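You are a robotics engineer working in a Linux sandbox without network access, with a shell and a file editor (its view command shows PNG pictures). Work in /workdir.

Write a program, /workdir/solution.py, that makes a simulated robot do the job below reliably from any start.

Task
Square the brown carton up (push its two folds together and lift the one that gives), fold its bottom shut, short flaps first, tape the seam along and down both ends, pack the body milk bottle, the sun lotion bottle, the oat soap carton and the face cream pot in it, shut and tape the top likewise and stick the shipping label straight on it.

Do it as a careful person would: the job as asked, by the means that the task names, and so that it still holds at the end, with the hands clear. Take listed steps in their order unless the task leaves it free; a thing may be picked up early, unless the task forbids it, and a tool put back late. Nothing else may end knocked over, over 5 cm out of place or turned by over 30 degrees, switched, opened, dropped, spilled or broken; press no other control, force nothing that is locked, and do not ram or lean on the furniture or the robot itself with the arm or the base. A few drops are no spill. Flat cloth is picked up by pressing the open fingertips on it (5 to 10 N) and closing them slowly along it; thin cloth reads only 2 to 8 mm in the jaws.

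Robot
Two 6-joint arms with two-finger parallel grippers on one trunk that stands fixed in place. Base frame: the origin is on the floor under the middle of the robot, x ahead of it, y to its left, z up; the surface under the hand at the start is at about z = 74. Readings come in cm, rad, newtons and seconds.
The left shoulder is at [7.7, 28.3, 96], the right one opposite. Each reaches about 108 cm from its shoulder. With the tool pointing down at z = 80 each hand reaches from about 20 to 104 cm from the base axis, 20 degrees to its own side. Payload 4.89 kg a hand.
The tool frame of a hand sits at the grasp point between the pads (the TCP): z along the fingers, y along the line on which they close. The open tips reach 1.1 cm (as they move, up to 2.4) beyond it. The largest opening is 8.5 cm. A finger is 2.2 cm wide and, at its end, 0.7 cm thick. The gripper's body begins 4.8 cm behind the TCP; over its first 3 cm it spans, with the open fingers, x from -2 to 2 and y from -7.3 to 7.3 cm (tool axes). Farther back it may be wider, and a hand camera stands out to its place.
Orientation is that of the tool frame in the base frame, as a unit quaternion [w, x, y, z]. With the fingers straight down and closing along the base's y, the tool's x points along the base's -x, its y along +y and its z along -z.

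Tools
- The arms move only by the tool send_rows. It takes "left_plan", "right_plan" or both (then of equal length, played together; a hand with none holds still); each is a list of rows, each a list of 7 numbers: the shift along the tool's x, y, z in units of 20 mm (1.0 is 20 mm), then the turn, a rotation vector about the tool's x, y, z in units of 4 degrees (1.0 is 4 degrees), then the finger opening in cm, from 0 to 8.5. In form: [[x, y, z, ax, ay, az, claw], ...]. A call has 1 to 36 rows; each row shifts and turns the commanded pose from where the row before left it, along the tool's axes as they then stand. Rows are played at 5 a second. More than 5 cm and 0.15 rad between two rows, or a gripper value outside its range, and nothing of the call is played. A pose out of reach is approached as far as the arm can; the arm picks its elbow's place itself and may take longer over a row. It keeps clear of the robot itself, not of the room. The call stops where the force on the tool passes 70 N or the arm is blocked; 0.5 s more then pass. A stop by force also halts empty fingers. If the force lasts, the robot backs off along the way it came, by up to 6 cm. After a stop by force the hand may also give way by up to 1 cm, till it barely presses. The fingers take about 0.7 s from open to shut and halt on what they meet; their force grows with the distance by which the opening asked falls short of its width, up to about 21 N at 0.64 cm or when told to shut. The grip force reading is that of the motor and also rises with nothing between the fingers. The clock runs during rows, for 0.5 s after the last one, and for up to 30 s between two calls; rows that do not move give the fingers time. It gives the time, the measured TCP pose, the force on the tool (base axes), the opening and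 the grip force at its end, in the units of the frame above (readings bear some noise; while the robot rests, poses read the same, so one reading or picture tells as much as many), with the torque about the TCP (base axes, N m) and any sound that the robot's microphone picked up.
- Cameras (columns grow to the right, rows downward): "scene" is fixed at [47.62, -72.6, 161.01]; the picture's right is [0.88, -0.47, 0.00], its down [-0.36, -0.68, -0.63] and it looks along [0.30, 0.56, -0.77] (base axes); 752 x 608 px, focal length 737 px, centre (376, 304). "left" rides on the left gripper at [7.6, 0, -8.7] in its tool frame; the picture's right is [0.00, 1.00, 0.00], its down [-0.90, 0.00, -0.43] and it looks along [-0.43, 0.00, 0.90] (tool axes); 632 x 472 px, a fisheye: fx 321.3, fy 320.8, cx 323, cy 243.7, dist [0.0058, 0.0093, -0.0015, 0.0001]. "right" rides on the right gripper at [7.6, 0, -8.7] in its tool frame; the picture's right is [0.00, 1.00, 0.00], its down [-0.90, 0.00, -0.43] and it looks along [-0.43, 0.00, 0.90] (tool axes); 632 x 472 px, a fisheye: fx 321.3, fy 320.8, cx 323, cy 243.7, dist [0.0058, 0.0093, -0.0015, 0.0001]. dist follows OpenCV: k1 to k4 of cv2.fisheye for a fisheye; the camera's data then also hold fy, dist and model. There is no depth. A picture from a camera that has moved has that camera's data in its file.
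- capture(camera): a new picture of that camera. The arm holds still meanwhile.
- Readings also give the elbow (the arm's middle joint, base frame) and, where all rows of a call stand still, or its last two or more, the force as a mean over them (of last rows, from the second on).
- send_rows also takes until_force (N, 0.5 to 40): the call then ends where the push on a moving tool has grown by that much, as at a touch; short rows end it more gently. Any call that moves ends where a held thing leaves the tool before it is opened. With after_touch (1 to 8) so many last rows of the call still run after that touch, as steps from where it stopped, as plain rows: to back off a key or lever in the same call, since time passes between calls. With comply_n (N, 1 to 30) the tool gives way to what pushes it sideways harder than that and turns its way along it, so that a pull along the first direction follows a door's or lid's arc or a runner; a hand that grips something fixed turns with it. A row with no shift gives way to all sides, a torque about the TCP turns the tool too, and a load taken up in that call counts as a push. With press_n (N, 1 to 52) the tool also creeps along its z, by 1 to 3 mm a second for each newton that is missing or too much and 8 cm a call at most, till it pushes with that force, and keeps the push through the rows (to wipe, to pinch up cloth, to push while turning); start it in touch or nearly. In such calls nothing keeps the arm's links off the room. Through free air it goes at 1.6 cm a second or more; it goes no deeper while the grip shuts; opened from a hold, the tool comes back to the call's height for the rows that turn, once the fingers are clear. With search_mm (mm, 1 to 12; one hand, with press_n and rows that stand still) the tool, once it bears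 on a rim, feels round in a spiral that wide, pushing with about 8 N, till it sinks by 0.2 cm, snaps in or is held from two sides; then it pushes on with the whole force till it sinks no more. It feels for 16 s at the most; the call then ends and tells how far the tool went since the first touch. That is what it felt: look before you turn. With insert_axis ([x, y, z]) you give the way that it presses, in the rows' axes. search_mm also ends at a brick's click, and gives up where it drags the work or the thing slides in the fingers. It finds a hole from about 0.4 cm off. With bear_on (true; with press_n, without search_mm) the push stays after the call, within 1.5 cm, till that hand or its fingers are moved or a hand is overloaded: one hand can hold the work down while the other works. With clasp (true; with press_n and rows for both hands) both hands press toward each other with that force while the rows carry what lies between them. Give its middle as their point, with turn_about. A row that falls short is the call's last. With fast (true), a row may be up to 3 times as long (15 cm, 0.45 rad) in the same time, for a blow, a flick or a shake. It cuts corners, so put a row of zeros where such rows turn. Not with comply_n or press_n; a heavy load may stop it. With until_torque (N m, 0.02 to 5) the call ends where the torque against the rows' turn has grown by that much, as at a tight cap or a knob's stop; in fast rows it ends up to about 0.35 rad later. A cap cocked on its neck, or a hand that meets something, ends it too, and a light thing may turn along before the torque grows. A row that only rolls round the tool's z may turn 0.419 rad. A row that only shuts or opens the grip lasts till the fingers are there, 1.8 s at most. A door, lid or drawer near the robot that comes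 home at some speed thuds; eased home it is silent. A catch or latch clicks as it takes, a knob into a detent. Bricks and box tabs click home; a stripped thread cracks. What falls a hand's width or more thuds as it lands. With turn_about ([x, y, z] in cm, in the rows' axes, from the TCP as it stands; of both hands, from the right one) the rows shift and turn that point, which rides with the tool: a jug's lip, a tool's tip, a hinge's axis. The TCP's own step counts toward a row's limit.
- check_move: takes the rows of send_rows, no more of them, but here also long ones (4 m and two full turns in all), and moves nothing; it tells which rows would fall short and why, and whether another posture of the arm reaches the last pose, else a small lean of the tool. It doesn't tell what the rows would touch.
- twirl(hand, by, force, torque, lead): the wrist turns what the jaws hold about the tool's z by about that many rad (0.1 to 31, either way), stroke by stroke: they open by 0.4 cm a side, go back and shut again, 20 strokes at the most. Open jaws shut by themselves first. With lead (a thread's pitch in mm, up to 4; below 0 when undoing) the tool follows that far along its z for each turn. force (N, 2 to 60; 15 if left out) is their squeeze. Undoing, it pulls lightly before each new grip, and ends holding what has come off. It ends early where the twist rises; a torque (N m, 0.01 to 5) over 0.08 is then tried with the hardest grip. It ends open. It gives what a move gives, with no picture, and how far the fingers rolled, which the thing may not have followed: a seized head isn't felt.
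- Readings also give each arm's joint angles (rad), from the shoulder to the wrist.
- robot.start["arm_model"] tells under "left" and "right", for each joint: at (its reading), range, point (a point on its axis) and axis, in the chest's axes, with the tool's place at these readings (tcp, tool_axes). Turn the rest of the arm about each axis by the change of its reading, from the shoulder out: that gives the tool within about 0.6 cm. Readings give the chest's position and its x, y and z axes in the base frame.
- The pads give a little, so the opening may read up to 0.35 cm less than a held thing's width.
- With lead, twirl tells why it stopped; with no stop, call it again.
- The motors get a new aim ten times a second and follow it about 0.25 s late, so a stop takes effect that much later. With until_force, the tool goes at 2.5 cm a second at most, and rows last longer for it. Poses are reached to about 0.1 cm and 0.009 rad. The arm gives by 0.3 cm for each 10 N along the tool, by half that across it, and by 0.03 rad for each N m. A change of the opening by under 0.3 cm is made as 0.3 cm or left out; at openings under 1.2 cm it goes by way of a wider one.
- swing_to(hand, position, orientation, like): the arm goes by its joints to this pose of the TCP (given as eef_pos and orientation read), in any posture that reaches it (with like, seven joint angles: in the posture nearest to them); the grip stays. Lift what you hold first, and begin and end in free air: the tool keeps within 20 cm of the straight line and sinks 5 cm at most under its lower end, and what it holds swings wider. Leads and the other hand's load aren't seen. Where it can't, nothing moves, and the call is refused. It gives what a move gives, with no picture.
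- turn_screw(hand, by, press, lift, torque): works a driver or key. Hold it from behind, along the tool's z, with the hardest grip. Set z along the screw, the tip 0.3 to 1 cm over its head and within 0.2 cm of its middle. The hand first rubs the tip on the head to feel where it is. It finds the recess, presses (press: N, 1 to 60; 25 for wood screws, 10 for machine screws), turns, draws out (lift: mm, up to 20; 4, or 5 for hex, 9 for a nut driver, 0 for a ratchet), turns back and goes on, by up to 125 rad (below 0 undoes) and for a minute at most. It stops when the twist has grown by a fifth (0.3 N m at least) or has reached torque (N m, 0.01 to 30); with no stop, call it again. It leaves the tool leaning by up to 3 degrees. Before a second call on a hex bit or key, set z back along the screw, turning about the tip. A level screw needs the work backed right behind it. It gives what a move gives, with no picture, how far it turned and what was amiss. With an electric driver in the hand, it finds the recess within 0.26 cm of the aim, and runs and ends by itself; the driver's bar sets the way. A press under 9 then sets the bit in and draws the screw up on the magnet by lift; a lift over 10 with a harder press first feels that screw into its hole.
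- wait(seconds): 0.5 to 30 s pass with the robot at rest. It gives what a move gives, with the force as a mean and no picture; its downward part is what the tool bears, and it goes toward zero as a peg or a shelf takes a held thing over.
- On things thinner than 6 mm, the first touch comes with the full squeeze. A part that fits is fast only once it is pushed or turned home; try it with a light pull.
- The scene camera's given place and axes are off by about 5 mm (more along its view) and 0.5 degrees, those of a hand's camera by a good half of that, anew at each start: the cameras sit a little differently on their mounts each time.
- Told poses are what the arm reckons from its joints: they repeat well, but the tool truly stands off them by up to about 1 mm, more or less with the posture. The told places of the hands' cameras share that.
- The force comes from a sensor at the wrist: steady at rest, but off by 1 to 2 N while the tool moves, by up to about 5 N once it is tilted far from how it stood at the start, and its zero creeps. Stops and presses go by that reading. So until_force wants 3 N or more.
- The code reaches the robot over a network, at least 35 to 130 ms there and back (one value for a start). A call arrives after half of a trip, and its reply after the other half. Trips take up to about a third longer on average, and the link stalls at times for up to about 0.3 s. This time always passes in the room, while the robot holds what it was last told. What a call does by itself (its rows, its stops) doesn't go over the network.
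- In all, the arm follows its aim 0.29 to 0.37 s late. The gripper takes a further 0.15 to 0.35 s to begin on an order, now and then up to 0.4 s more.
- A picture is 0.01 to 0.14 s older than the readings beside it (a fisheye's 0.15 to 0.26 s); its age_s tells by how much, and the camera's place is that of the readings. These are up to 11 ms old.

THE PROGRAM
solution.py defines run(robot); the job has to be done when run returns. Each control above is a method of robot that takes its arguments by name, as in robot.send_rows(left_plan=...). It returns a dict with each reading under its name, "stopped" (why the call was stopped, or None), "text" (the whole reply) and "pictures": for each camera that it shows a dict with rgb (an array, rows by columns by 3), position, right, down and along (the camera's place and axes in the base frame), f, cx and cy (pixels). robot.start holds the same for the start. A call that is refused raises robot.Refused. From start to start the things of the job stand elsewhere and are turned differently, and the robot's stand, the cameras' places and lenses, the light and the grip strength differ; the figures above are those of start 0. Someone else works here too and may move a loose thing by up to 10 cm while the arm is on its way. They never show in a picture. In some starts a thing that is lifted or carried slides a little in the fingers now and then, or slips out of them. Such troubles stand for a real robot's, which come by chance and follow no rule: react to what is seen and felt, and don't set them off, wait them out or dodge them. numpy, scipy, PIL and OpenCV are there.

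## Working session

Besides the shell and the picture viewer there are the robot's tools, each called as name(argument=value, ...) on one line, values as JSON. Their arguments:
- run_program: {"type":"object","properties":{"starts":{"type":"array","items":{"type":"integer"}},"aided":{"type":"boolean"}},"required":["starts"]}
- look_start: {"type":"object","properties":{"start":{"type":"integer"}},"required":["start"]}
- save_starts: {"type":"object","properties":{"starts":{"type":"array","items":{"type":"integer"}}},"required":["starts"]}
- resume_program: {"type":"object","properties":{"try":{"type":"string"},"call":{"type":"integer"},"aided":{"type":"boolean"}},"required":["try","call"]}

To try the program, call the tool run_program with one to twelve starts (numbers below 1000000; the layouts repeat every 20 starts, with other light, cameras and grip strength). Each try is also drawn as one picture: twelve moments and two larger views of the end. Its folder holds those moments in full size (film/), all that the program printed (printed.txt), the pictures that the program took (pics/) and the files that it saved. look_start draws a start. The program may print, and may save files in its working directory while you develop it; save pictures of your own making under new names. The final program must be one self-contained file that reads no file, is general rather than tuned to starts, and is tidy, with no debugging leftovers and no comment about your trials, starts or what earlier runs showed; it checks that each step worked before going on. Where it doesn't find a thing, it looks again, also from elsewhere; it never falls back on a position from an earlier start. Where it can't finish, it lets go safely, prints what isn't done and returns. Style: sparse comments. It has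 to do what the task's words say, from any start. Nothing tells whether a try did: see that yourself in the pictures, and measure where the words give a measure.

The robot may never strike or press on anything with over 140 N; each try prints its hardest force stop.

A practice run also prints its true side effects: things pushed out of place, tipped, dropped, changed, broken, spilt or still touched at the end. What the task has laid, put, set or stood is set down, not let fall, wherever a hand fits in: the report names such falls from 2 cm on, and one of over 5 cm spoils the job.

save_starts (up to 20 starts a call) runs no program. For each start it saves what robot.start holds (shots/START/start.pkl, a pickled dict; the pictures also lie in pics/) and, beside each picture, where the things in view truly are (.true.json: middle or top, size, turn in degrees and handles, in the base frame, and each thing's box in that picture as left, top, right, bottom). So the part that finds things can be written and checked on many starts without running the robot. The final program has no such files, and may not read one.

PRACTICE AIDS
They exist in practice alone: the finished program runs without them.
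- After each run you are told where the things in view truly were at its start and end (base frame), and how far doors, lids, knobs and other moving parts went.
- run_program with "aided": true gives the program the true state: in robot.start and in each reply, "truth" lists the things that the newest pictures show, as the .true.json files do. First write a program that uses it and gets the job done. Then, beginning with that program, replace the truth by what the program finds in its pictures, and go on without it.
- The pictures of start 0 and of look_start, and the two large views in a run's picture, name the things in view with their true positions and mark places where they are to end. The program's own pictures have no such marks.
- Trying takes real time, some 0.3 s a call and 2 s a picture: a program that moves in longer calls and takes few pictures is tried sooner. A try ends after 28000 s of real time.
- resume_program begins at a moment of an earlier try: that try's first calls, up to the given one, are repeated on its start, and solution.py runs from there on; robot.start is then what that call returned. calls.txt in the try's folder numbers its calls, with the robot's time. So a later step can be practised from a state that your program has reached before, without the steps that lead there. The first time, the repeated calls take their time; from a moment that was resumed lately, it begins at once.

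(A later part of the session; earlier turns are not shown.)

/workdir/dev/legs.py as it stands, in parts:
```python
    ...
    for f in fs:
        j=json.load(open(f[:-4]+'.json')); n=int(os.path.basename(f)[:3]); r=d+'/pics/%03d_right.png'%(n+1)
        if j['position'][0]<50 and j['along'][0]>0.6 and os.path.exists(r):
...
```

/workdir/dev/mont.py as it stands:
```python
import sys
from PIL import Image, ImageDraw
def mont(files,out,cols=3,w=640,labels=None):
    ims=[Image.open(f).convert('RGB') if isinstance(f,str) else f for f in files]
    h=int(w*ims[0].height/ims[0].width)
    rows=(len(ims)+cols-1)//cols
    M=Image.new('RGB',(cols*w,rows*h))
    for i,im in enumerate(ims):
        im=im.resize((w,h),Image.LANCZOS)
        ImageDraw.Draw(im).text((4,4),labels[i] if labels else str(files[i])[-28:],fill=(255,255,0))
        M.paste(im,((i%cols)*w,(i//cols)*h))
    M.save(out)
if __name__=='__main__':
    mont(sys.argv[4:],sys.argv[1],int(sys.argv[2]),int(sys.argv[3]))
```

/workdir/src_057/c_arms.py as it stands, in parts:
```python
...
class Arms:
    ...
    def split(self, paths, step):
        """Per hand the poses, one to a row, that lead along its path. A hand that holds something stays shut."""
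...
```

View /workdir/view/m.png

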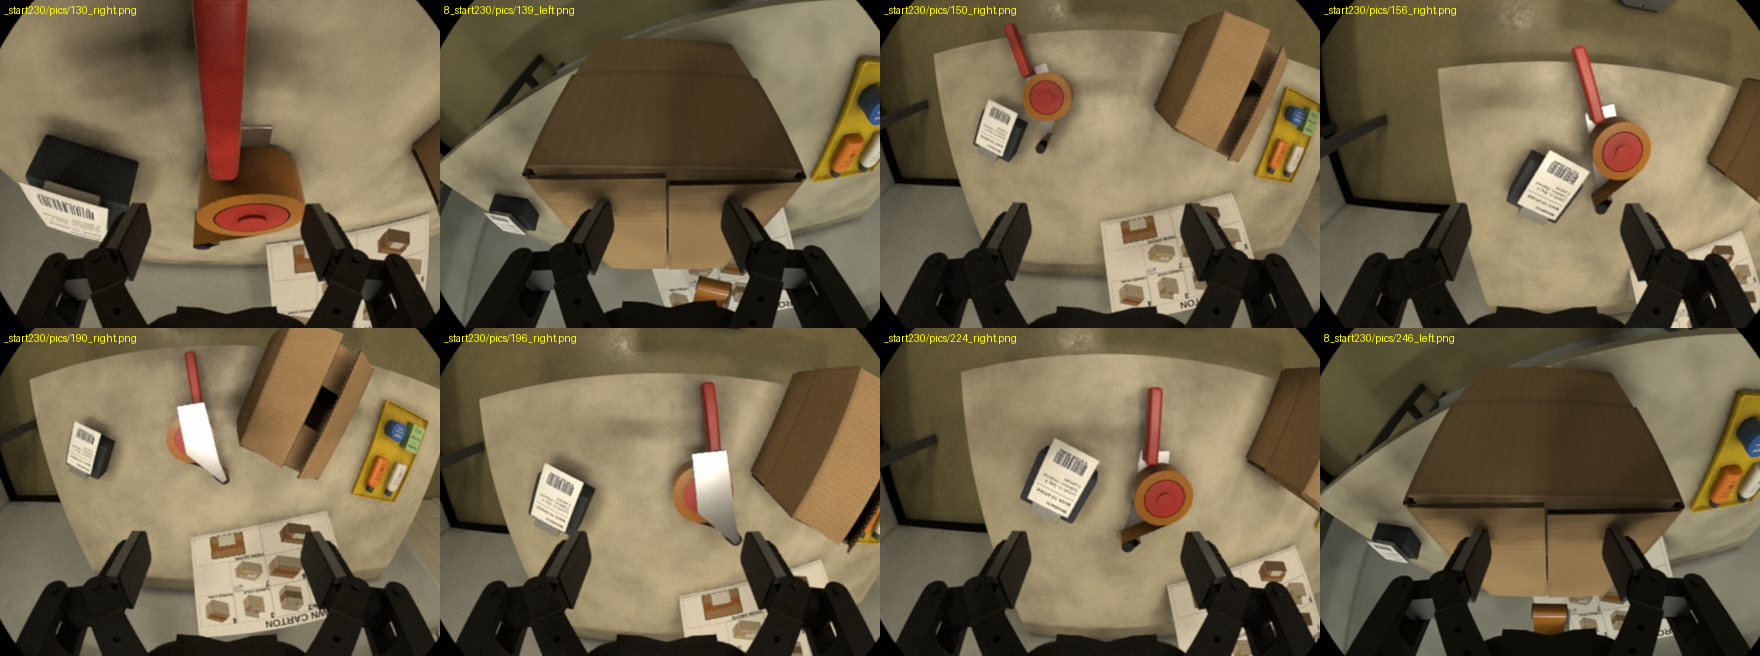

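run_program(starts=[240,241,242,243,244,245,246,247,248,249])

```text
start 240: the program ran to its end; ended at 854 s after 404 calls; force stops 0; side effects: none; picture: runs/060_start240/film.png
truly, at the start (base frame, cm): brown carton middle [74.5, 5.7, 74.2], turned -61.0 degrees; body milk bottle middle [78.8, 45.1, 75.7], turned -87.0 degrees; brown carton inside top [70.6, 3.5, 81.8], turned -61.0 degrees; sun lotion bottle middle [79.3, 36.7, 75.7], turned -87.0 degrees; oat soap carton middle [64.8, 44.4, 75.9], turned -87.0 degrees; face cream pot middle [65.2, 36.0, 76.4], turned -87.0 degrees; shipping label middle [73.2, -47.4, 81.5], turned -62.0 degrees; yellow kit tray middle [72.5, 40.6, 74.9], turned -87.0 degrees; brown carton back bottom flap middle [74.1, -11.8, 75.1], turned to 0.0 degrees (shut 90.0, open 0.0); brown carton front bottom flap middle [66.8, 1.3, 74.2], turned to 0.0 degrees (shut 90.0, open 0.0); brown carton left bottom flap middle [65.4, 4.6, 74.8], turned to 0.0 degrees (shut 90.0, open 0.0); brown carton back wall middle [81.9, -7.4, 75.1], turned to 178.0 degrees (shut 90.0, open 0.0); red tape gun middle [79.0, -26.9, 76.9], turned -9.0 degrees; brown carton left wall middle [72.8, 8.7, 74.8], turned to 2.0 degrees (shut 90.0, open 0.0)
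truly, at the end (base frame, cm): brown carton middle [61.8, -7.2, 79.2], turned 160.0 degrees; shipping label middle [63.3, -2.9, 84.5], turned -110.0 degrees; brown carton back top flap middle [65.0, 3.9, 84.3], turned to 90.3 degrees (shut 90.0, open 0.0); brown carton left top flap middle [70.9, -2.4, 83.9], turned to 90.0 degrees (shut 90.0, open 0.0); brown carton front top flap middle [63.0, -3.6, 84.3], turned to 90.3 degrees (shut 90.0, open 0.0); brown carton back wall middle [66.3, 7.5, 79.2], turned to 92.5 degrees (shut 90.0, open 0.0); brown carton right top flap middle [57.1, 2.8, 83.9], turned to 90.0 degrees (shut 90.0, open 0.0); red tape gun middle [80.2, -26.9, 76.9], turned -9.0 degrees; brown carton left wall middle [74.6, -3.6, 79.2], turned to 87.5 degrees (shut 90.0, open 0.0)
truly, parts that move: brown carton back bottom flap turns from 90 (shut) to 0 (open) degrees: 0 at the start, 0 to 90.4 on the way, 90 at the end; brown carton front bottom flap turns from 90 (shut) to 0 (open) degrees: 0 at the start, 0 to 90.4 on the way, 90 at the end; brown carton left bottom flap turns from 90 (shut) to 0 (open) degrees: 0 at the start, 0 to 151.3 on the way, 89.7 at the end; brown carton back wall turns from 90 (shut) to 0 (open) degrees: 178 at the start, 45 to 178 on the way, 92.5 at the end; brown carton left wall turns from 90 (shut) to 0 (open) degrees: 2 at the start, 2 to 135 on the way, 87.5 at the end; brown carton left top flap turns from 90 (shut) to 0 (open) degrees: 0 at the start, 0 to 146.9 on the way, 90 at the end; brown carton front top flap turns from 90 (shut) to 0 (open) degrees: 0 at the start, -106.5 to 90.3 on the way, 90.3 at the end; brown carton back top flap turns from 90 (shut) to 0 (open) degrees: 0 at the start, -105.1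 to 90.3 on the way, 90.3 at the end
The carton is packed, taped and labelled.

start 241: the program ran to its end; ended at 1115 s after 523 calls; force stops 0; side effects: none; picture: runs/060_start241/film.png
truly, at the start (base frame, cm): brown carton middle [62.9, 5.1, 74.2], turned -64.0 degrees; body milk bottle middle [71.4, 31.4, 75.7], turned 138.0 degrees; brown carton inside top [58.9, 3.1, 81.8], turned -64.0 degrees; sun lotion bottle middle [65.2, 37.0, 75.7], turned 138.0 degrees; oat soap carton middle [80.8, 41.8, 75.9], turned 138.0 degrees; face cream pot middle [74.6, 47.4, 76.4], turned 138.0 degrees; shipping label middle [60.9, -48.5, 81.5], turned -78.0 degrees; brown carton back bottom flap middle [61.4, -12.3, 75.1], turned to 0.0 degrees (shut 90.0, open 0.0); brown carton back wall middle [69.4, -8.4, 75.1], turned to 178.0 degrees (shut 90.0, open 0.0); red tape gun middle [66.0, -30.6, 76.9], turned 10.0 degrees; brown carton back top flap middle [77.4, -4.5, 75.1], turned to 0.0 degrees (shut 90.0, open 0.0); brown carton front bottom flap middle [54.9, 1.2, 74.2], turned to 0.0 degrees (shut 90.0, open 0.0); brown carton left bottom flap middle [53.7, 4.5, 74.8], turned to 0.0 degrees (shut 90.0, open 0.0); brown carton left wall middle [61.4, 8.2, 74.8], turned to 2.0 degrees (shut 90.0, open 0.0); brown carton front top flap middle [70.9, 9.0, 74.2], turned to 0.0 degrees (shut 90.0, open 0.0); brown carton left top flap middle [69.0, 11.9, 74.8], turned to 0.0 degrees (shut 90.0, open 0.0)
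truly, at the end (base frame, cm): brown carton middle [58.1, -6.0, 79.2], turned 161.0 degrees; shipping label middle [59.9, -1.8, 84.5], turned -109.0 degrees; brown carton back top flap middle [61.3, 5.0, 84.3], turned to 90.3 degrees (shut 90.0, open 0.0); brown carton left top flap middle [67.2, -1.3, 83.9], turned to 90.0 degrees (shut 90.0, open 0.0); brown carton front top flap middle [59.3, -2.4, 84.3], turned to 90.3 degrees (shut 90.0, open 0.0); brown carton right top flap middle [53.4, 3.9, 83.9], turned to 90.0 degrees (shut 90.0, open 0.0); brown carton back wall middle [62.6, 8.6, 79.2], turned to 92.5 degrees (shut 90.0, open 0.0); red tape gun middle [66.9, -30.7, 76.9], turned 12.0 degrees; brown carton left wall middle [70.9, -2.4, 79.2], turned to 87.5 degrees (shut 90.0, open 0.0)
truly, parts that move: brown carton back bottom flap turns from 90 (shut) to 0 (open) degrees: 0 at the start, 0 to 90.3 on the way, 90 at the end; brown carton back wall turns from 90 (shut) to 0 (open) degrees: 178 at the start, 45 to 178 on the way, 92.5 at the end; brown carton back top flap turns from 90 (shut) to 0 (open) degrees: 0 at the start, -110.5 to 90.3 on the way, 90.3 at the end; brown carton front bottom flap turns from 90 (shut) to 0 (open) degrees: 0 at the start, 0 to 90.3 on the way, 90 at the end; brown carton left bottom flap turns from 90 (shut) to 0 (open) degrees: 0 at the start, -0.2 to 150.3 on the way, 89.7 at the end; brown carton left wall turns from 90 (shut) to 0 (open) degrees: 2 at the start, 2 to 135 on the way, 87.5 at the end; brown carton front top flap turns from 90 (shut) to 0 (open) degrees: 0 at the start, -104.7 to 90.3 on the way, 90.3 at the end; brown carton left top flap turns from 90 (shut) to 0 (open) degrees: 0 at the start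, 0 to 146.6 on the way, 90 at the end
Trying again: the thing slipped out of the fingers
Trying again: the arm keeps stopping
The carton is packed, taped and labelled.

start 242: the program ran to its end; ended at 865 s after 419 calls; force stops 0; side effects: none; picture: runs/060_start242/film.png
truly, at the start (base frame, cm): brown carton middle [57.5, 10.9, 74.2], turned -75.0 degrees; body milk bottle middle [67.9, 41.9, 75.7], turned -153.0 degrees; brown carton inside top [53.2, 9.7, 81.8], turned -75.0 degrees; sun lotion bottle middle [60.4, 38.2, 75.7], turned -153.0 degrees; oat soap carton middle [61.6, 54.5, 75.9], turned -153.0 degrees; face cream pot middle [54.1, 50.7, 76.4], turned -153.0 degrees; shipping label middle [55.0, -43.9, 81.5], turned -92.0 degrees; brown carton back bottom flap middle [52.7, -5.9, 75.1], turned to 0.0 degrees (shut 90.0, open 0.0); brown carton back wall middle [61.3, -3.6, 75.1], turned to 178.0 degrees (shut 90.0, open 0.0); brown carton right bottom flap middle [54.0, -9.2, 74.4], turned to -0.0 degrees (shut 90.0, open 0.0); brown carton right wall middle [62.2, -7.0, 74.4], turned to 2.0 degrees (shut 90.0, open 0.0); brown carton back top flap middle [69.9, -1.3, 75.1], turned to 0.0 degrees (shut 90.0, open 0.0); red tape gun middle [56.3, -25.0, 76.9], turned 13.0 degrees; brown carton right top flap middle [70.4, -4.8, 74.4], turned to -0.0 degrees (shut 90.0, open 0.0); brown carton front bottom flap middle [48.9, 8.6, 74.2], turned to 0.0 degrees (shut 90.0, open 0.0); yellow kit tray middle [61.2, 45.9, 74.9], turned -153.0 degrees
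truly, at the end (base frame, cm): brown carton middle [57.5, -6.6, 79.2], turned 159.0 degrees; shipping label middle [59.3, -2.7, 84.5], turned -111.0 degrees; brown carton back top flap middle [61.0, 4.4, 84.3], turned to 90.3 degrees (shut 90.0, open 0.0); brown carton left top flap middle [66.7, -2.1, 83.9], turned to 90.0 degrees (shut 90.0, open 0.0); brown carton front top flap middle [58.8, -3.1, 84.3], turned to 90.3 degrees (shut 90.0, open 0.0); brown carton back wall middle [62.3, 8.0, 79.2], turned to 92.5 degrees (shut 90.0, open 0.0); brown carton right top flap middle [53.1, 3.4, 83.9], turned to 90.0 degrees (shut 90.0, open 0.0); red tape gun middle [56.6, -25.3, 76.9], turned 14.0 degrees; brown carton left wall middle [70.4, -3.3, 79.2], turned to 87.5 degrees (shut 90.0, open 0.0)
truly, parts that move: brown carton back bottom flap turns from 90 (shut) to 0 (open) degrees: 0 at the start, 0 to 90.4 on the way, 90 at the end; brown carton back wall turns from 90 (shut) to 0 (open) degrees: 178 at the start, 45 to 178 on the way, 92.5 at the end; brown carton right bottom flap turns from 90 (shut) to 0 (open) degrees: -0 at the start, -0.2 to 150.9 on the way, 89.7 at the end; brown carton right wall turns from 90 (shut) to 0 (open) degrees: 2 at the start, 2 to 135 on the way, 87.5 at the end; brown carton back top flap turns from 90 (shut) to 0 (open) degrees: 0 at the start, -105.9 to 90.3 on the way, 90.3 at the end; brown carton right top flap turns from 90 (shut) to 0 (open) degrees: -0 at the start, -0 to 144.9 on the way, 90 at the end; brown carton front bottom flap turns from 90 (shut) to 0 (open) degrees: 0 at the start, 0 to 90.3 on the way, 90 at the end; brown carton left top flap turns from 90 (shut) to 0 (open) degrees: 0 at the start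, 0 to 147.2 on the way, 90 at the end
The carton is packed, taped and labelled.

start 243: the program ran to its end; ended at 861 s after 417 calls; force stops 0; side effects: none; picture: runs/060_start243/film.png
truly, at the start (base frame, cm): brown carton middle [64.4, 21.7, 74.2], turned -34.0 degrees; body milk bottle middle [69.8, 50.4, 75.7], turned 83.0 degrees; brown carton inside top [62.0, 18.0, 81.8], turned -34.0 degrees; sun lotion bottle middle [70.7, 58.8, 75.7], turned 83.0 degrees; oat soap carton middle [83.7, 48.8, 75.9], turned 83.0 degrees; face cream pot middle [84.7, 57.2, 76.4], turned 83.0 degrees; shipping label middle [60.2, -33.0, 81.5], turned -95.0 degrees; red tape gun middle [65.8, -13.5, 76.9], turned 23.0 degrees; brown carton back bottom flap middle [72.0, 6.0, 75.1], turned to 0.0 degrees (shut 90.0, open 0.0); brown carton front bottom flap middle [59.5, 14.3, 74.2], turned to 0.0 degrees (shut 90.0, open 0.0); brown carton left bottom flap middle [56.8, 16.6, 74.8], turned to 0.0 degrees (shut 90.0, open 0.0); brown carton left top flap middle [66.2, 30.8, 74.8], turned to 0.0 degrees (shut 90.0, open 0.0); brown carton back wall middle [76.9, 13.4, 75.1], turned to 178.0 degrees (shut 90.0, open 0.0); brown carton left wall middle [61.5, 23.7, 74.8], turned to 2.0 degrees (shut 90.0, open 0.0); yellow kit tray middle [76.8, 53.9, 74.9], turned 83.0 degrees; brown carton front top flap middle [69.3, 29.1, 74.2], turned to 0.0 degrees (shut 90.0, open 0.0)
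truly, at the end (base frame, cm): brown carton middle [57.6, 3.0, 79.2], turned 159.0 degrees; shipping label middle [59.2, 7.3, 84.5], turned -111.0 degrees; brown carton back top flap middle [61.1, 14.1, 84.3], turned to 90.3 degrees (shut 90.0, open 0.0); brown carton left top flap middle [66.9, 7.6, 83.9], turned to 90.0 degrees (shut 90.0, open 0.0); brown carton front top flap middle [59.0, 6.6, 84.3], turned to 90.3 degrees (shut 90.0, open 0.0); brown carton right top flap middle [53.2, 13.1, 83.9], turned to 90.1 degrees (shut 90.0, open 0.0); brown carton back wall middle [62.4, 17.6, 79.2], turned to 92.5 degrees (shut 90.0, open 0.0); brown carton left wall middle [70.5, 6.4, 79.2], turned to 87.5 degrees (shut 90.0, open 0.0); red tape gun middle [66.0, -13.3, 76.9], turned 24.0 degrees; label feeder middle [62.7, -33.2, 77.7], turned -95.0 degrees
truly, parts that move: brown carton back bottom flap turns from 90 (shut) to 0 (open) degrees: 0 at the start, 0 to 90.4 on the way, 90 at the end; brown carton front bottom flap turns from 90 (shut) to 0 (open) degrees: 0 at the start, 0 to 90.4 on the way, 90 at the end; brown carton left bottom flap turns from 90 (shut) to 0 (open) degrees: 0 at the start, 0 to 152.3 on the way, 89.7 at the end; brown carton left top flap turns from 90 (shut) to 0 (open) degrees: 0 at the start, 0 to 146 on the way, 90 at the end; brown carton back wall turns from 90 (shut) to 0 (open) degrees: 178 at the start, 45 to 178 on the way, 92.5 at the end; brown carton left wall turns from 90 (shut) to 0 (open) degrees: 2 at the start, 2 to 135 on the way, 87.5 at the end; brown carton front top flap turns from 90 (shut) to 0 (open) degrees: 0 at the start, -106.4 to 90.3 on the way, 90.3 at the end; brown carton back top flap turns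 from 90 (shut) to 0 (open) degrees: 0 at the start, -108.1 to 90.3 on the way, 90.3 at the end
The carton is packed, taped and labelled.

start 244: the program ran to its end; ended at 1000 s after 503 calls; force stops 0; side effects: none; picture: runs/060_start244/film.png
truly, at the start (base frame, cm): brown carton middle [62.6, 7.0, 74.2], turned -94.0 degrees; body milk bottle middle [72.1, 38.3, 75.7], turned -167.0 degrees; brown carton inside top [58.1, 7.4, 81.8], turned -94.0 degrees; sun lotion bottle middle [63.9, 36.4, 75.7], turned -167.0 degrees; oat soap carton middle [69.0, 52.0, 75.9], turned -167.0 degrees; face cream pot middle [60.8, 50.1, 76.4], turned -167.0 degrees; shipping label middle [60.1, -43.4, 81.5], turned -86.0 degrees; brown carton back bottom flap middle [52.6, -7.3, 75.1], turned to 0.0 degrees (shut 90.0, open 0.0); brown carton right bottom flap middle [52.7, -10.8, 74.4], turned to -0.0 degrees (shut 90.0, open 0.0); brown carton back wall middle [61.4, -7.9, 75.1], turned to 178.0 degrees (shut 90.0, open 0.0); brown carton right wall middle [61.2, -11.5, 74.4], turned to 2.0 degrees (shut 90.0, open 0.0); yellow kit tray middle [66.5, 43.8, 74.9], turned -167.0 degrees; brown carton back top flap middle [70.3, -8.6, 75.1], turned to 0.0 degrees (shut 90.0, open 0.0); brown carton front bottom flap middle [53.7, 7.7, 74.2], turned to 0.0 degrees (shut 90.0, open 0.0); red tape gun middle [69.2, -26.6, 76.9], turned 3.0 degrees; brown carton left bottom flap middle [54.4, 11.2, 74.8], turned to 0.0 degrees (shut 90.0, open 0.0)
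truly, at the end (base frame, cm): brown carton middle [59.3, -7.1, 79.2], turned 162.0 degrees; shipping label middle [60.6, -3.4, 84.5], turned -108.0 degrees; brown carton back top flap middle [62.3, 4.1, 84.3], turned to 90.1 degrees (shut 90.0, open 0.0); brown carton front top flap middle [60.5, -3.4, 84.3], turned to 90.3 degrees (shut 90.0, open 0.0); brown carton left top flap middle [68.4, -2.1, 83.9], turned to 90.0 degrees (shut 90.0, open 0.0); brown carton right top flap middle [54.4, 2.8, 83.9], turned to 90.0 degrees (shut 90.0, open 0.0); red tape gun middle [69.4, -25.8, 76.9], turned 6.0 degrees; brown carton back wall middle [63.5, 7.7, 79.2], turned to 92.5 degrees (shut 90.0, open 0.0); brown carton left wall middle [72.0, -3.1, 79.2], turned to 87.5 degrees (shut 90.0, open 0.0)
truly, parts that move: brown carton back bottom flap turns from 90 (shut) to 0 (open) degrees: 0 at the start, 0 to 90.4 on the way, 90 at the end; brown carton right bottom flap turns from 90 (shut) to 0 (open) degrees: -0 at the start, -0.3 to 150.6 on the way, 89.7 at the end; brown carton back wall turns from 90 (shut) to 0 (open) degrees: 178 at the start, 45 to 178 on the way, 92.5 at the end; brown carton right wall turns from 90 (shut) to 0 (open) degrees: 2 at the start, 2 to 135 on the way, 87.5 at the end; brown carton back top flap turns from 90 (shut) to 0 (open) degrees: 0 at the start, -105 to 90.3 on the way, 90.1 at the end; brown carton front bottom flap turns from 90 (shut) to 0 (open) degrees: 0 at the start, 0 to 90.3 on the way, 90 at the end; brown carton left bottom flap turns from 90 (shut) to 0 (open) degrees: 0 at the start, 0 to 149.7 on the way, 89.7 at the end; brown carton left wall turns from 90 (shut) to 0 (open) degrees: 2 at the start, 2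 to 135 on the way, 87.5 at the end
Trying again: the tape doesn't cover the seam and both ends
Trying again: the tape doesn't cover the seam and both ends
The carton is packed, taped and labelled.

start 245: the program ran to its end; ended at 867 s after 427 calls; force stops 0; side effects: none; picture: runs/060_start245/film.png
truly, at the start (base frame, cm): brown carton middle [64.2, 13.2, 74.2], turned -110.0 degrees; body milk bottle middle [62.4, 37.9, 75.7], turned 120.0 degrees; brown carton inside top [60.0, 14.7, 81.8], turned -110.0 degrees; sun lotion bottle middle [58.2, 45.1, 75.7], turned 120.0 degrees; oat soap carton middle [74.6, 44.9, 75.9], turned 120.0 degrees; face cream pot middle [70.4, 52.1, 76.4], turned 120.0 degrees; shipping label middle [63.2, -39.1, 81.5], turned -115.0 degrees; brown carton back wall middle [59.0, -0.9, 75.1], turned to 178.0 degrees (shut 90.0, open 0.0); brown carton right bottom flap middle [49.8, -1.2, 74.4], turned to -0.0 degrees (shut 90.0, open 0.0); brown carton back bottom flap middle [50.6, 2.2, 75.1], turned to 0.0 degrees (shut 90.0, open 0.0); brown carton back top flap middle [67.3, -3.9, 75.1], turned to 0.0 degrees (shut 90.0, open 0.0); red tape gun middle [69.0, -21.5, 76.9], turned 3.0 degrees; yellow kit tray middle [66.0, 44.8, 74.9], turned 120.0 degrees; brown carton front bottom flap middle [55.9, 16.3, 74.2], turned to 0.0 degrees (shut 90.0, open 0.0); brown carton front top flap middle [72.5, 10.1, 74.2], turned to 0.0 degrees (shut 90.0, open 0.0); brown carton left wall middle [65.4, 16.5, 74.8], turned to 2.0 degrees (shut 90.0, open 0.0)
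truly, at the end (base frame, cm): brown carton middle [56.7, -6.3, 79.2], turned 159.0 degrees; shipping label middle [58.3, -2.0, 84.5], turned -111.0 degrees; brown carton back top flap middle [60.2, 4.7, 84.3], turned to 90.2 degrees (shut 90.0, open 0.0); brown carton left top flap middle [65.9, -1.8, 83.9], turned to 89.9 degrees (shut 90.0, open 0.0); brown carton front top flap middle [58.0, -2.8, 84.3], turned to 90.2 degrees (shut 90.0, open 0.0); red tape gun middle [69.1, -21.0, 76.9], turned 3.0 degrees; brown carton back wall middle [61.5, 8.2, 79.2], turned to 92.6 degrees (shut 90.0, open 0.0); brown carton right top flap middle [52.3, 3.7, 83.9], turned to 89.9 degrees (shut 90.0, open 0.0); brown carton left wall middle [69.6, -3.0, 79.2], turned to 87.4 degrees (shut 90.0, open 0.0); label feeder middle [65.5, -40.2, 77.7], turned -115.0 degrees
truly, parts that move: brown carton back wall turns from 90 (shut) to 0 (open) degrees: 178 at the start, 45 to 178 on the way, 92.6 at the end; brown carton right bottom flap turns from 90 (shut) to 0 (open) degrees: -0 at the start, -0.1 to 149.9 on the way, 89.7 at the end; brown carton back bottom flap turns from 90 (shut) to 0 (open) degrees: 0 at the start, 0 to 90.4 on the way, 90 at the end; brown carton back top flap turns from 90 (shut) to 0 (open) degrees: 0 at the start, -107 to 90.3 on the way, 90.2 at the end; brown carton front bottom flap turns from 90 (shut) to 0 (open) degrees: 0 at the start, 0 to 90.4 on the way, 90 at the end; brown carton front top flap turns from 90 (shut) to 0 (open) degrees: 0 at the start, -105.9 to 90.3 on the way, 90.2 at the end; brown carton left wall turns from 90 (shut) to 0 (open) degrees: 2 at the start, 2 to 135 on the way, 87.4 at the end; brown carton left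 top flap turns from 90 (shut) to 0 (open) degrees: 0 at the start, 0 to 147.6 on the way, 89.9 at the end
The carton is packed, taped and labelled.

start 246: the program ran to its end; ended at 997 s after 490 calls; force stops 0; side effects: none; picture: runs/060_start246/film.png
truly, at the start (base frame, cm): brown carton middle [65.6, 1.6, 74.2], turned -116.0 degrees; body milk bottle middle [67.1, 38.4, 75.7], turned -2.0 degrees; brown carton inside top [61.6, 3.6, 81.8], turned -116.0 degrees; sun lotion bottle middle [75.5, 38.1, 75.7], turned -2.0 degrees; oat soap carton middle [66.7, 24.3, 75.9], turned -2.0 degrees; face cream pot middle [75.1, 24.1, 76.4], turned -2.0 degrees; shipping label middle [62.3, -50.9, 81.5], turned -83.0 degrees; brown carton back wall middle [58.9, -11.8, 75.1], turned to 178.0 degrees (shut 90.0, open 0.0); brown carton back bottom flap middle [51.0, -7.9, 75.1], turned to 0.0 degrees (shut 90.0, open 0.0); yellow kit tray middle [71.1, 31.7, 74.9], turned -2.0 degrees; brown carton back top flap middle [66.9, -15.8, 75.1], turned to 0.0 degrees (shut 90.0, open 0.0); brown carton front bottom flap middle [57.6, 5.5, 74.2], turned to 0.0 degrees (shut 90.0, open 0.0); brown carton left wall middle [67.1, 4.8, 74.8], turned to 2.0 degrees (shut 90.0, open 0.0); brown carton left bottom flap middle [59.5, 8.5, 74.8], turned to 0.0 degrees (shut 90.0, open 0.0); brown carton front top flap middle [73.5, -2.3, 74.2], turned to 0.0 degrees (shut 90.0, open 0.0); brown carton left top flap middle [74.7, 1.0, 74.8], turned to 0.0 degrees (shut 90.0, open 0.0)
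truly, at the end (base frame, cm): brown carton middle [57.3, -7.4, 79.2], turned 159.0 degrees; shipping label middle [58.9, -2.5, 85.7], turned -129.0 degrees; brown carton back top flap middle [60.9, 3.6, 84.5], turned to 87.1 degrees (shut 90.0, open 0.0); brown carton front top flap middle [58.7, -3.9, 84.3], turned to 90.3 degrees (shut 90.0, open 0.0); brown carton right top flap middle [53.0, 2.7, 83.9], turned to 90.5 degrees (shut 90.0, open 0.0); brown carton left top flap middle [66.6, -3.0, 83.8], turned to 91.3 degrees (shut 90.0, open 0.0); brown carton back wall middle [62.3, 7.1, 79.2], turned to 92.6 degrees (shut 90.0, open 0.0); brown carton right wall middle [49.4, 3.9, 79.2], turned to 87.4 degrees (shut 90.0, open 0.0); brown carton left wall middle [70.2, -4.2, 79.2], turned to 87.4 degrees (shut 90.0, open 0.0); brown carton back bottom flap middle [60.9, 3.6, 74.2], turned to 90.0 degrees (shut 90.0, open 0.0); red tape gun middle [67.3, -32.7, 76.9], turned 15.0 degrees; yellow kit tray middle [71.1, 31.7, 74.9], turned -2.0 degrees; label feeder middle [64.8, -50.6, 77.7], turned -83.0 degrees
truly, parts that move: brown carton back wall turns from 90 (shut) to 0 (open) degrees: 178 at the start, 45 to 178 on the way, 92.6 at the end; brown carton back bottom flap turns from 90 (shut) to 0 (open) degrees: 0 at the start, 0 to 90.4 on the way, 90 at the end; brown carton back top flap turns from 90 (shut) to 0 (open) degrees: 0 at the start, -104.4 to 90.3 on the way, 87.1 at the end; brown carton front bottom flap turns from 90 (shut) to 0 (open) degrees: 0 at the start, 0 to 90.3 on the way, 90 at the end; brown carton left wall turns from 90 (shut) to 0 (open) degrees: 2 at the start, 2 to 135 on the way, 87.4 at the end; brown carton left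 bottom flap turns from 90 (shut) to 0 (open) degrees: 0 at the start, -0.3 to 148.3 on the way, 89.7 at the end; brown carton front top flap turns from 90 (shut) to 0 (open) degrees: 0 at the start, -106.5 to 90.5 on the way, 90.3 at the end; brown carton left top flap turns from 90 (shut) to 0 (open) degrees: 0 at the start, 0 to 146.6 on the way, 91.3 at the end
Trying again: it doesn't lie flat and straight
Trying again: it doesn't lie flat and straight
Trying again: it doesn't lie flat and straight
Trying again: it doesn't lie flat and straight
Could not press the label down: it doesn't lie flat and straight.
Not done: press the label down; take the hands away.

start 247: the program ran to its end; ended at 885 s after 409 calls; force stops 0; side effects: none; picture: runs/060_start247/film.png
truly, at the start (base frame, cm): brown carton middle [56.7, 2.3, 74.2], turned -72.0 degrees; body milk bottle middle [64.1, 24.9, 75.7], turned 84.0 degrees; brown carton inside top [52.4, 0.9, 81.8], turned -72.0 degrees; sun lotion bottle middle [65.0, 33.2, 75.7], turned 84.0 degrees; oat soap carton middle [78.1, 23.4, 75.9], turned 84.0 degrees; face cream pot middle [79.0, 31.8, 76.4], turned 84.0 degrees; shipping label middle [67.5, -53.2, 81.5], turned -70.0 degrees; brown carton back wall middle [61.3, -12.0, 75.1], turned to 178.0 degrees (shut 90.0, open 0.0); brown carton back bottom flap middle [52.8, -14.7, 75.1], turned to 0.0 degrees (shut 90.0, open 0.0); brown carton right wall middle [62.4, -15.4, 74.4], turned to 2.0 degrees (shut 90.0, open 0.0); brown carton right bottom flap middle [54.3, -18.0, 74.4], turned to -0.0 degrees (shut 90.0, open 0.0); yellow kit tray middle [71.1, 28.4, 74.9], turned 84.0 degrees; red tape gun middle [62.7, -34.8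, 76.9], turned -3.0 degrees; brown carton right top flap middle [70.5, -12.7, 74.4], turned to -0.0 degrees (shut 90.0, open 0.0); brown carton back top flap middle [69.7, -9.3, 75.1], turned to 0.0 degrees (shut 90.0, open 0.0); brown carton left top flap middle [63.7, 8.2, 74.8], turned to 0.0 degrees (shut 90.0, open 0.0)
truly, at the end (base frame, cm): brown carton middle [57.5, -6.9, 79.2], turned 159.0 degrees; shipping label middle [59.1, -2.7, 84.5], turned -112.0 degrees; brown carton back top flap middle [61.1, 4.0, 84.3], turned to 90.3 degrees (shut 90.0, open 0.0); brown carton left top flap middle [66.8, -2.5, 83.9], turned to 90.0 degrees (shut 90.0, open 0.0); brown carton front top flap middle [58.9, -3.4, 84.3], turned to 90.3 degrees (shut 90.0, open 0.0); brown carton right top flap middle [53.2, 3.2, 83.9], turned to 90.0 degrees (shut 90.0, open 0.0); brown carton back wall middle [62.5, 7.6, 79.2], turned to 92.5 degrees (shut 90.0, open 0.0); brown carton left wall middle [70.4, -3.7, 79.2], turned to 87.5 degrees (shut 90.0, open 0.0); red tape gun middle [62.6, -34.6, 76.9], turned -1.0 degrees; yellow kit tray middle [71.1, 28.4, 74.9], turned 84.0 degrees
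truly, parts that move: brown carton back wall turns from 90 (shut) to 0 (open) degrees: 178 at the start, 45.8 to 178 on the way, 92.5 at the end; brown carton back bottom flap turns from 90 (shut) to 0 (open) degrees: 0 at the start, 0 to 90.3 on the way, 90 at the end; brown carton right wall turns from 90 (shut) to 0 (open) degrees: 2 at the start, 2 to 134.2 on the way, 87.5 at the end; brown carton right bottom flap turns from 90 (shut) to 0 (open) degrees: -0 at the start, -0.3 to 150 on the way, 89.7 at the end; brown carton right top flap turns from 90 (shut) to 0 (open) degrees: -0 at the start, -0 to 148.3 on the way, 90 at the end; brown carton back top flap turns from 90 (shut) to 0 (open) degrees: 0 at the start, -104.8 to 90.3 on the way, 90.3 at the end; brown carton left top flap turns from 90 (shut) to 0 (open) degrees: 0 at the start, 0 to 145.9 on the way, 90 at the end; brown carton left wall turns from 90 (shut) to 0 (open) degrees: 2 at the start, 2 to 134.2 on the way, 87.5 at the end
The carton is packed, taped and labelled.

start 248: the program ran to its end; ended at 857 s after 405 calls; force stops 0; side effects: none; picture: runs/060_start248/film.png
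truly, at the start (base frame, cm): brown carton middle [54.8, 6.2, 74.2], turned -90.0 degrees; body milk bottle middle [70.2, 44.4, 75.7], turned -35.0 degrees; brown carton inside top [50.3, 6.2, 81.8], turned -90.0 degrees; sun lotion bottle middle [77.1, 39.6, 75.7], turned -35.0 degrees; oat soap carton middle [62.2, 32.8, 75.9], turned -35.0 degrees; face cream pot middle [69.1, 28.0, 76.4], turned -35.0 degrees; shipping label middle [56.3, -44.0, 81.5], turned -90.0 degrees; brown carton back wall middle [54.8, -8.8, 75.1], turned to 178.0 degrees (shut 90.0, open 0.0); brown carton right wall middle [54.8, -12.3, 74.4], turned to 2.0 degrees (shut 90.0, open 0.0); brown carton back top flap middle [63.7, -8.8, 75.1], turned to 0.0 degrees (shut 90.0, open 0.0); brown carton back bottom flap middle [45.9, -8.8, 75.1], turned to 0.0 degrees (shut 90.0, open 0.0); brown carton right top flap middle [63.3, -12.3, 74.4], turned to -0.0 degrees (shut 90.0, open 0.0); brown carton right bottom flap middle [46.3, -12.3, 74.4], turned to -0.0 degrees (shut 90.0, open 0.0); brown carton front top flap middle [63.7, 6.2, 74.2], turned to 0.0 degrees (shut 90.0, open 0.0); brown carton left wall middle [54.8, 9.7, 74.8], turned to 2.0 degrees (shut 90.0, open 0.0); brown carton front bottom flap middle [45.9, 6.2, 74.2], turned to 0.0 degrees (shut 90.0, open 0.0)
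truly, at the end (base frame, cm): brown carton middle [57.4, -6.4, 79.2], turned 160.0 degrees; shipping label middle [58.8, -2.8, 84.5], turned -110.0 degrees; brown carton back top flap middle [60.7, 4.7, 84.3], turned to 90.1 degrees (shut 90.0, open 0.0); brown carton left top flap middle [66.6, -1.7, 83.9], turned to 90.0 degrees (shut 90.0, open 0.0); brown carton front top flap middle [58.6, -2.8, 84.3], turned to 90.3 degrees (shut 90.0, open 0.0); brown carton back wall middle [62.0, 8.3, 79.2], turned to 92.3 degrees (shut 90.0, open 0.0); brown carton right top flap middle [52.8, 3.6, 83.9], turned to 90.0 degrees (shut 90.0, open 0.0); red tape gun middle [56.9, -29.2, 76.9], turned 0.0 degrees; brown carton left wall middle [70.2, -2.8, 79.2], turned to 87.7 degrees (shut 90.0, open 0.0)
truly, parts that move: brown carton back wall turns from 90 (shut) to 0 (open) degrees: 178 at the start, 45 to 178 on the way, 92.3 at the end; brown carton right wall turns from 90 (shut) to 0 (open) degrees: 2 at the start, 2 to 135 on the way, 87.7 at the end; brown carton back top flap turns from 90 (shut) to 0 (open) degrees: 0 at the start, -105.7 to 90.3 on the way, 90.1 at the end; brown carton back bottom flap turns from 90 (shut) to 0 (open) degrees: 0 at the start, 0 to 90.4 on the way, 90 at the end; brown carton right top flap turns from 90 (shut) to 0 (open) degrees: -0 at the start, -0 to 146.3 on the way, 90 at the end; brown carton right bottom flap turns from 90 (shut) to 0 (open) degrees: -0 at the start, -0 to 150.3 on the way, 89.7 at the end; brown carton front top flap turns from 90 (shut) to 0 (open) degrees: 0 at the start, -105.7 to 90.3 on the way, 90.3 at the end; brown carton left wall turns from 90 (shut) to 0 (open) degrees: 2 at the start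, 2 to 135 on the way, 87.7 at the end
The carton is packed, taped and labelled.

start 249: the program ran to its end; ended at 911 s after 440 calls; force stops 0; side effects: none; picture: runs/060_start249/film.png
truly, at the start (base frame, cm): brown carton middle [57.1, 3.0, 74.2], turned -88.0 degrees; body milk bottle middle [53.7, 43.9, 75.7], turned 20.0 degrees; brown carton inside top [52.7, 2.9, 81.8], turned -88.0 degrees; sun lotion bottle middle [61.7, 46.7, 75.7], turned 20.0 degrees; oat soap carton middle [58.4, 30.6, 75.9], turned 20.0 degrees; face cream pot middle [66.3, 33.5, 76.4], turned 20.0 degrees; shipping label middle [57.6, -44.8, 81.5], turned -101.0 degrees; brown carton back wall middle [57.5, -12.0, 75.1], turned to 178.0 degrees (shut 90.0, open 0.0); brown carton back bottom flap middle [48.7, -12.2, 75.1], turned to 0.0 degrees (shut 90.0, open 0.0); brown carton right wall middle [57.6, -15.5, 74.4], turned to 2.0 degrees (shut 90.0, open 0.0); brown carton back top flap middle [66.4, -11.7, 75.1], turned to 0.0 degrees (shut 90.0, open 0.0); brown carton right bottom flap middle [49.1, -15.7, 74.4], turned to -0.0 degrees (shut 90.0, open 0.0); yellow kit tray middle [59.9, 39.1, 74.9], turned 20.0 degrees; brown carton front bottom flap middle [48.2, 2.7, 74.2], turned to 0.0 degrees (shut 90.0, open 0.0); brown carton left wall middle [57.0, 6.5, 74.8], turned to 2.0 degrees (shut 90.0, open 0.0); brown carton left bottom flap middle [48.5, 6.3, 74.8], turned to 0.0 degrees (shut 90.0, open 0.0)
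truly, at the end (base frame, cm): brown carton middle [58.0, -6.9, 79.2], turned 158.0 degrees; shipping label middle [59.8, -2.7, 84.5], turned -112.0 degrees; brown carton back top flap middle [61.7, 4.0, 84.3], turned to 90.3 degrees (shut 90.0, open 0.0); brown carton left top flap middle [67.4, -2.5, 83.9], turned to 90.0 degrees (shut 90.0, open 0.0); brown carton front top flap middle [59.5, -3.4, 84.3], turned to 90.3 degrees (shut 90.0, open 0.0); brown carton right top flap middle [53.8, 3.2, 83.9], turned to 90.0 degrees (shut 90.0, open 0.0); brown carton back wall middle [63.1, 7.6, 79.2], turned to 92.5 degrees (shut 90.0, open 0.0); red tape gun middle [64.5, -29.8, 76.9], turned -1.0 degrees; brown carton left wall middle [71.0, -3.8, 79.2], turned to 87.5 degrees (shut 90.0, open 0.0)
truly, parts that move: brown carton back wall turns from 90 (shut) to 0 (open) degrees: 178 at the start, 45 to 178 on the way, 92.5 at the end; brown carton back bottom flap turns from 90 (shut) to 0 (open) degrees: 0 at the start, 0 to 90.4 on the way, 90 at the end; brown carton right wall turns from 90 (shut) to 0 (open) degrees: 2 at the start, 2 to 135 on the way, 87.5 at the end; brown carton back top flap turns from 90 (shut) to 0 (open) degrees: 0 at the start, -106.4 to 90.3 on the way, 90.3 at the end; brown carton right bottom flap turns from 90 (shut) to 0 (open) degrees: -0 at the start, -0.1 to 149.4 on the way, 89.7 at the end; brown carton front bottom flap turns from 90 (shut) to 0 (open) degrees: 0 at the start, 0 to 90.3 on the way, 90 at the end; brown carton left wall turns from 90 (shut) to 0 (open) degrees: 2 at the start, 2 to 135 on the way, 87.5 at the end; brown carton left bottom flap turns from 90 (shut) to 0 (open) degrees: 0 at the start,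 0 to 150.3 on the way, 89.7 at the end
Trying again: the thing slipped out of the fingers
The carton is packed, taped and labelled.
```

```bash
cd /workdir && for s in 246 244 241; do echo $s; ls runs/060_start$s/pics | grep png | sed 's/_left.png/l/;s/_right.png/r/;s/_scene.png/s/' | awk -F'[lrs]' '$1>110' | tr '\n' ' '; echo; done; p=runs/060_start246/pics; fs=$(ls $p/*.png | awk -F'/' '{split($NF,a,"_"); if (a[1]+0>405) print}' | head -9); python3 dev/mont.py view/m.png 3 560 $fs
```

```text
246
119l 120r 123r 129r 139l 142l 178l 179r 182l 183r 187l 188r 199l 200r 211l 212r 221l 222r 225l 228l 243l 246l 247r 251l 254l 269l 272l 273r 282l 285l 300l 303l 304r 307l 310l 325l 328l 329r 349l 350r 361l 362r 365r 370r 379l 382l 415l 416r 419l 420r 424l 425r 429r 436l 459l 480l 500l 519l 540l 
244
117l 118r 121r 127r 137l 140l 178l 179r 183l 184r 187l 188r 200l 201r 212l 213r 222l 223r 226l 229l 244l 248l 249r 252l 255l 270l 273l 274r 283l 286l 301l 304l 305r 308l 311l 326l 329l 330r 350l 351r 363l 364r 367r 373r 381l 384l 418l 419r 422l 423r 430l 431r 434l 435r 439r 444r 452l 455l 458l 498l 499r 502l 503r 510l 511r 514l 515r 519r 527l 552l 555l 556r 
241
119l 120r 123r 129r 138l 142l 178l 179r 182l 183r 187l 188r 191r 194r 198l 199r 216l 217r 220r 223r 227l 228r 231r 236r 245l 289l 290r 293l 294r 297r 301r 304l 305r 317l 318r 328l 329r 338l 339r 342l 345l 360l 363l 364r 367l 370l 385l 388l 389r 397l 401l 415l 418l 419r 422l 426l 440l 443l 444r 464l 465r 475l 476r 479r 485r 493l 496l 529l 530r 533l 534r 538l 539r 543r 550l 575l 578l 579r 
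```

View /workdir/view/m.png

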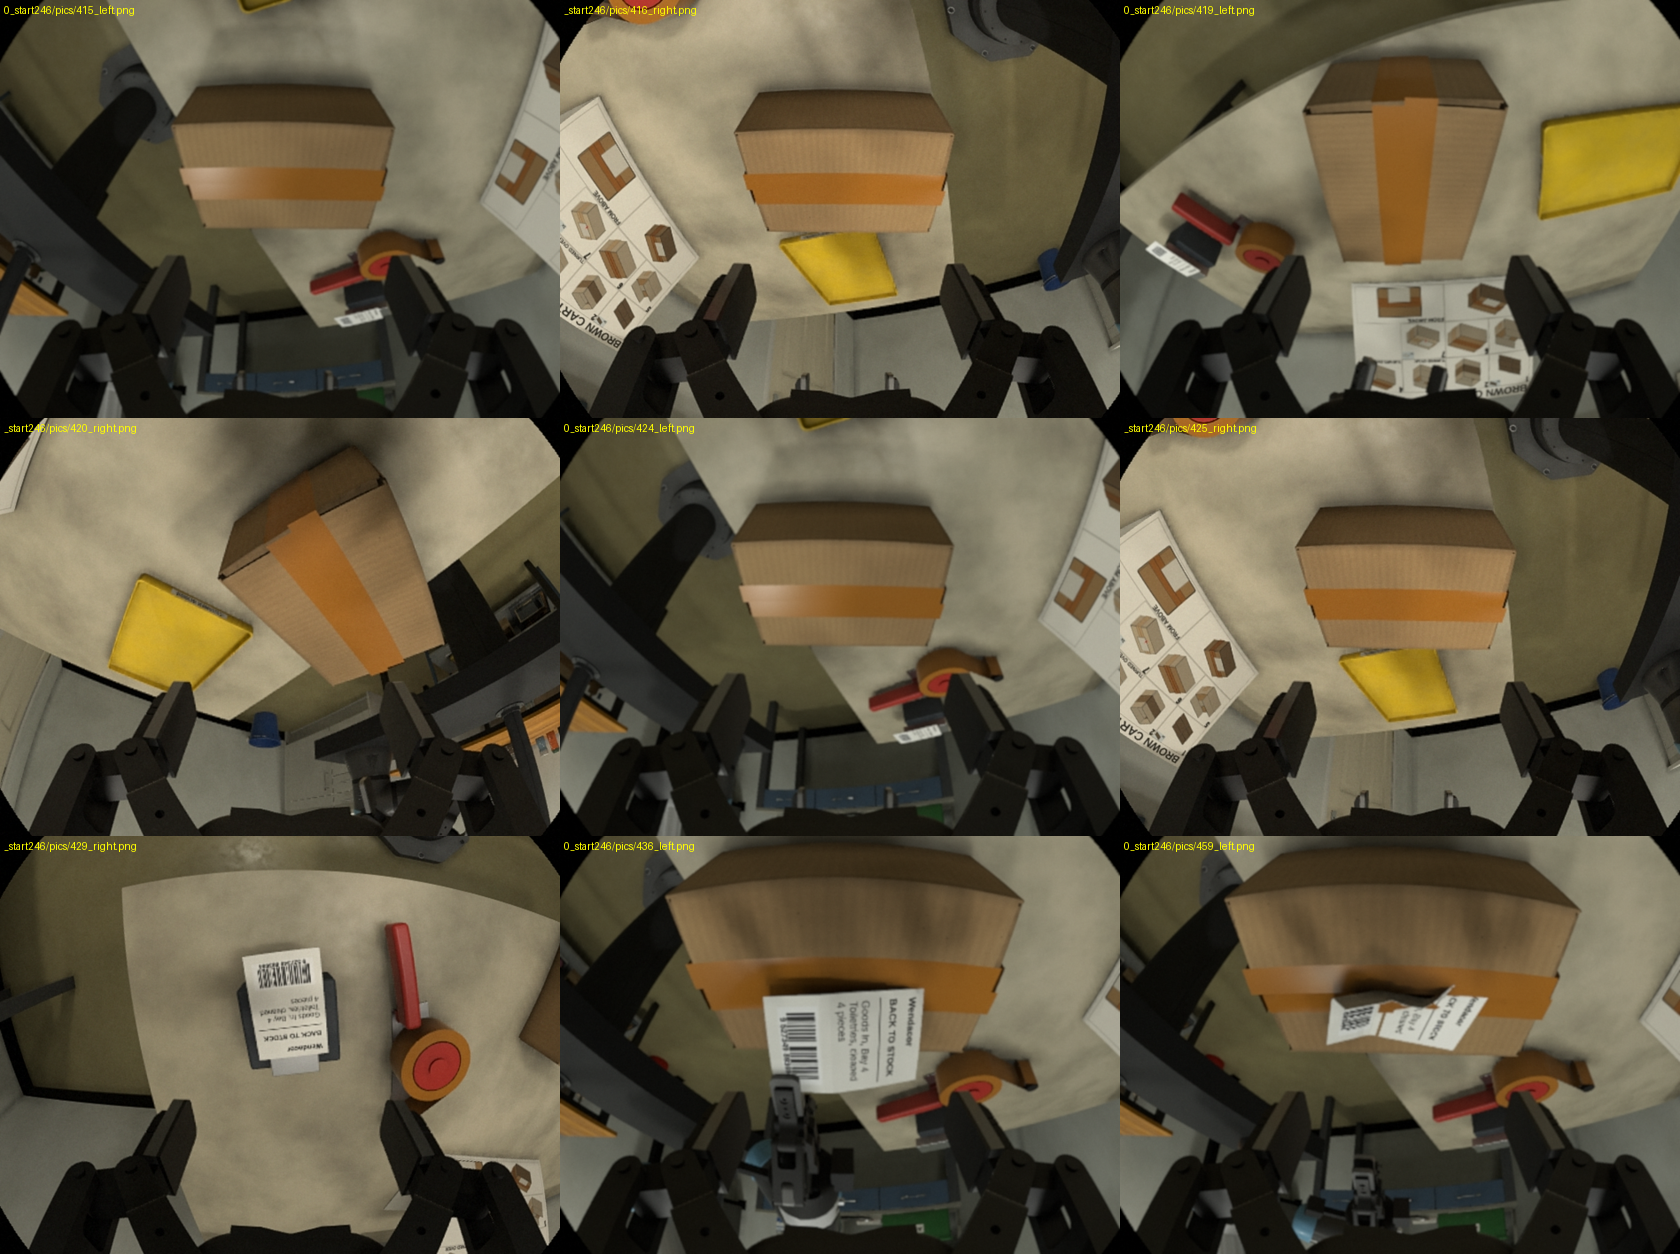

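```bash
cd /workdir && for r in 060_start246 060_start240 058_start238 049_start210; do echo $r; python3 - <<EOF
L=[l.split() for l in open('runs/$r/calls.txt')]
caps=[i for i,l in enumerate(L) if l[3]=='capture']
# the capture of the hanging label: first lone capture after the last lone right capture
import glob,os
fs=sorted(glob.glob('runs/$r/pics/*.png')); fs=[f for f in fs if '/000_' not in f]
k=[i for i in range(len(fs)-1) if 'right' in fs[i] and 'right' in fs[i-1] and 'left' in fs[i+1]][-1]
i=caps[k+1]
print(' | '.join('%s %s %.1f'%(L[j][0],L[j][3][:4],float(L[j][1])-float(L[j-1][1])) for j in range(i-1,min(i+25,len(L)))))
EOF
done
```

```text
060_start246
385 wait 1.1 | 386 capt 0.0 | 387 send 2.2 | 388 send 1.3 | 389 send 2.1 | 390 send 1.3 | 391 send 3.2 | 392 send 1.5 | 393 send 0.8 | 394 send 2.1 | 395 send 2.4 | 396 send 1.9 | 397 send 2.3 | 398 send 2.0 | 399 send 2.3 | 400 send 2.5 | 401 send 1.7 | 402 send 2.1 | 403 send 2.4 | 404 send 2.6 | 405 send 3.1 | 406 send 2.3 | 407 wait 1.1 | 408 capt 0.0 | 409 send 1.2 | 410 send 1.4
060_start240
377 wait 1.1 | 378 capt 0.1 | 379 send 2.1 | 380 send 1.3 | 381 send 2.0 | 382 send 1.5 | 383 send 2.7 | 384 send 1.4 | 385 send 2.1 | 386 send 2.4 | 387 send 1.1 | 388 send 1.5 | 389 send 1.7 | 390 send 2.1 | 391 send 1.6 | 392 send 1.9 | 393 send 1.7 | 394 send 2.0 | 395 send 2.3 | 396 send 1.8 | 397 send 1.7 | 398 send 1.7 | 399 wait 1.1 | 400 capt 0.0 | 401 send 5.3 | 402 wait 1.1
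058_start238
382 wait 1.1 | 383 capt 0.0 | 384 send 2.1 | 385 send 1.3 | 386 send 2.9 | 387 send 1.4 | 388 send 2.7 | 389 send 1.5 | 390 send 2.0 | 391 send 2.3 | 392 send 1.1 | 393 send 1.4 | 394 send 1.7 | 395 send 2.0 | 396 send 2.4 | 397 send 1.0 | 398 send 1.5 | 399 send 1.6 | 400 send 2.1 | 401 send 2.6 | 402 send 0.6 | 403 send 2.5 | 404 send 1.7 | 405 send 1.6 | 406 wait 1.1 | 407 capt 0.0
049_start210
433 wait 1.0 | 434 capt 0.1 | 435 send 1.9 | 436 send 1.9 | 437 send 1.3 | 438 send 2.0 | 439 send 2.7 | 440 send 1.4 | 441 send 2.1 | 442 send 1.6 | 443 send 1.1 | 444 send 1.3 | 445 send 2.3 | 446 send 2.1 | 447 send 2.5 | 448 send 1.1 | 449 send 1.5 | 450 send 1.7 | 451 send 2.0 | 452 send 2.5 | 453 send 1.6 | 454 send 1.3 | 455 send 1.6 | 456 send 1.7 | 457 wait 1.1 | 458 capt 0.1
```

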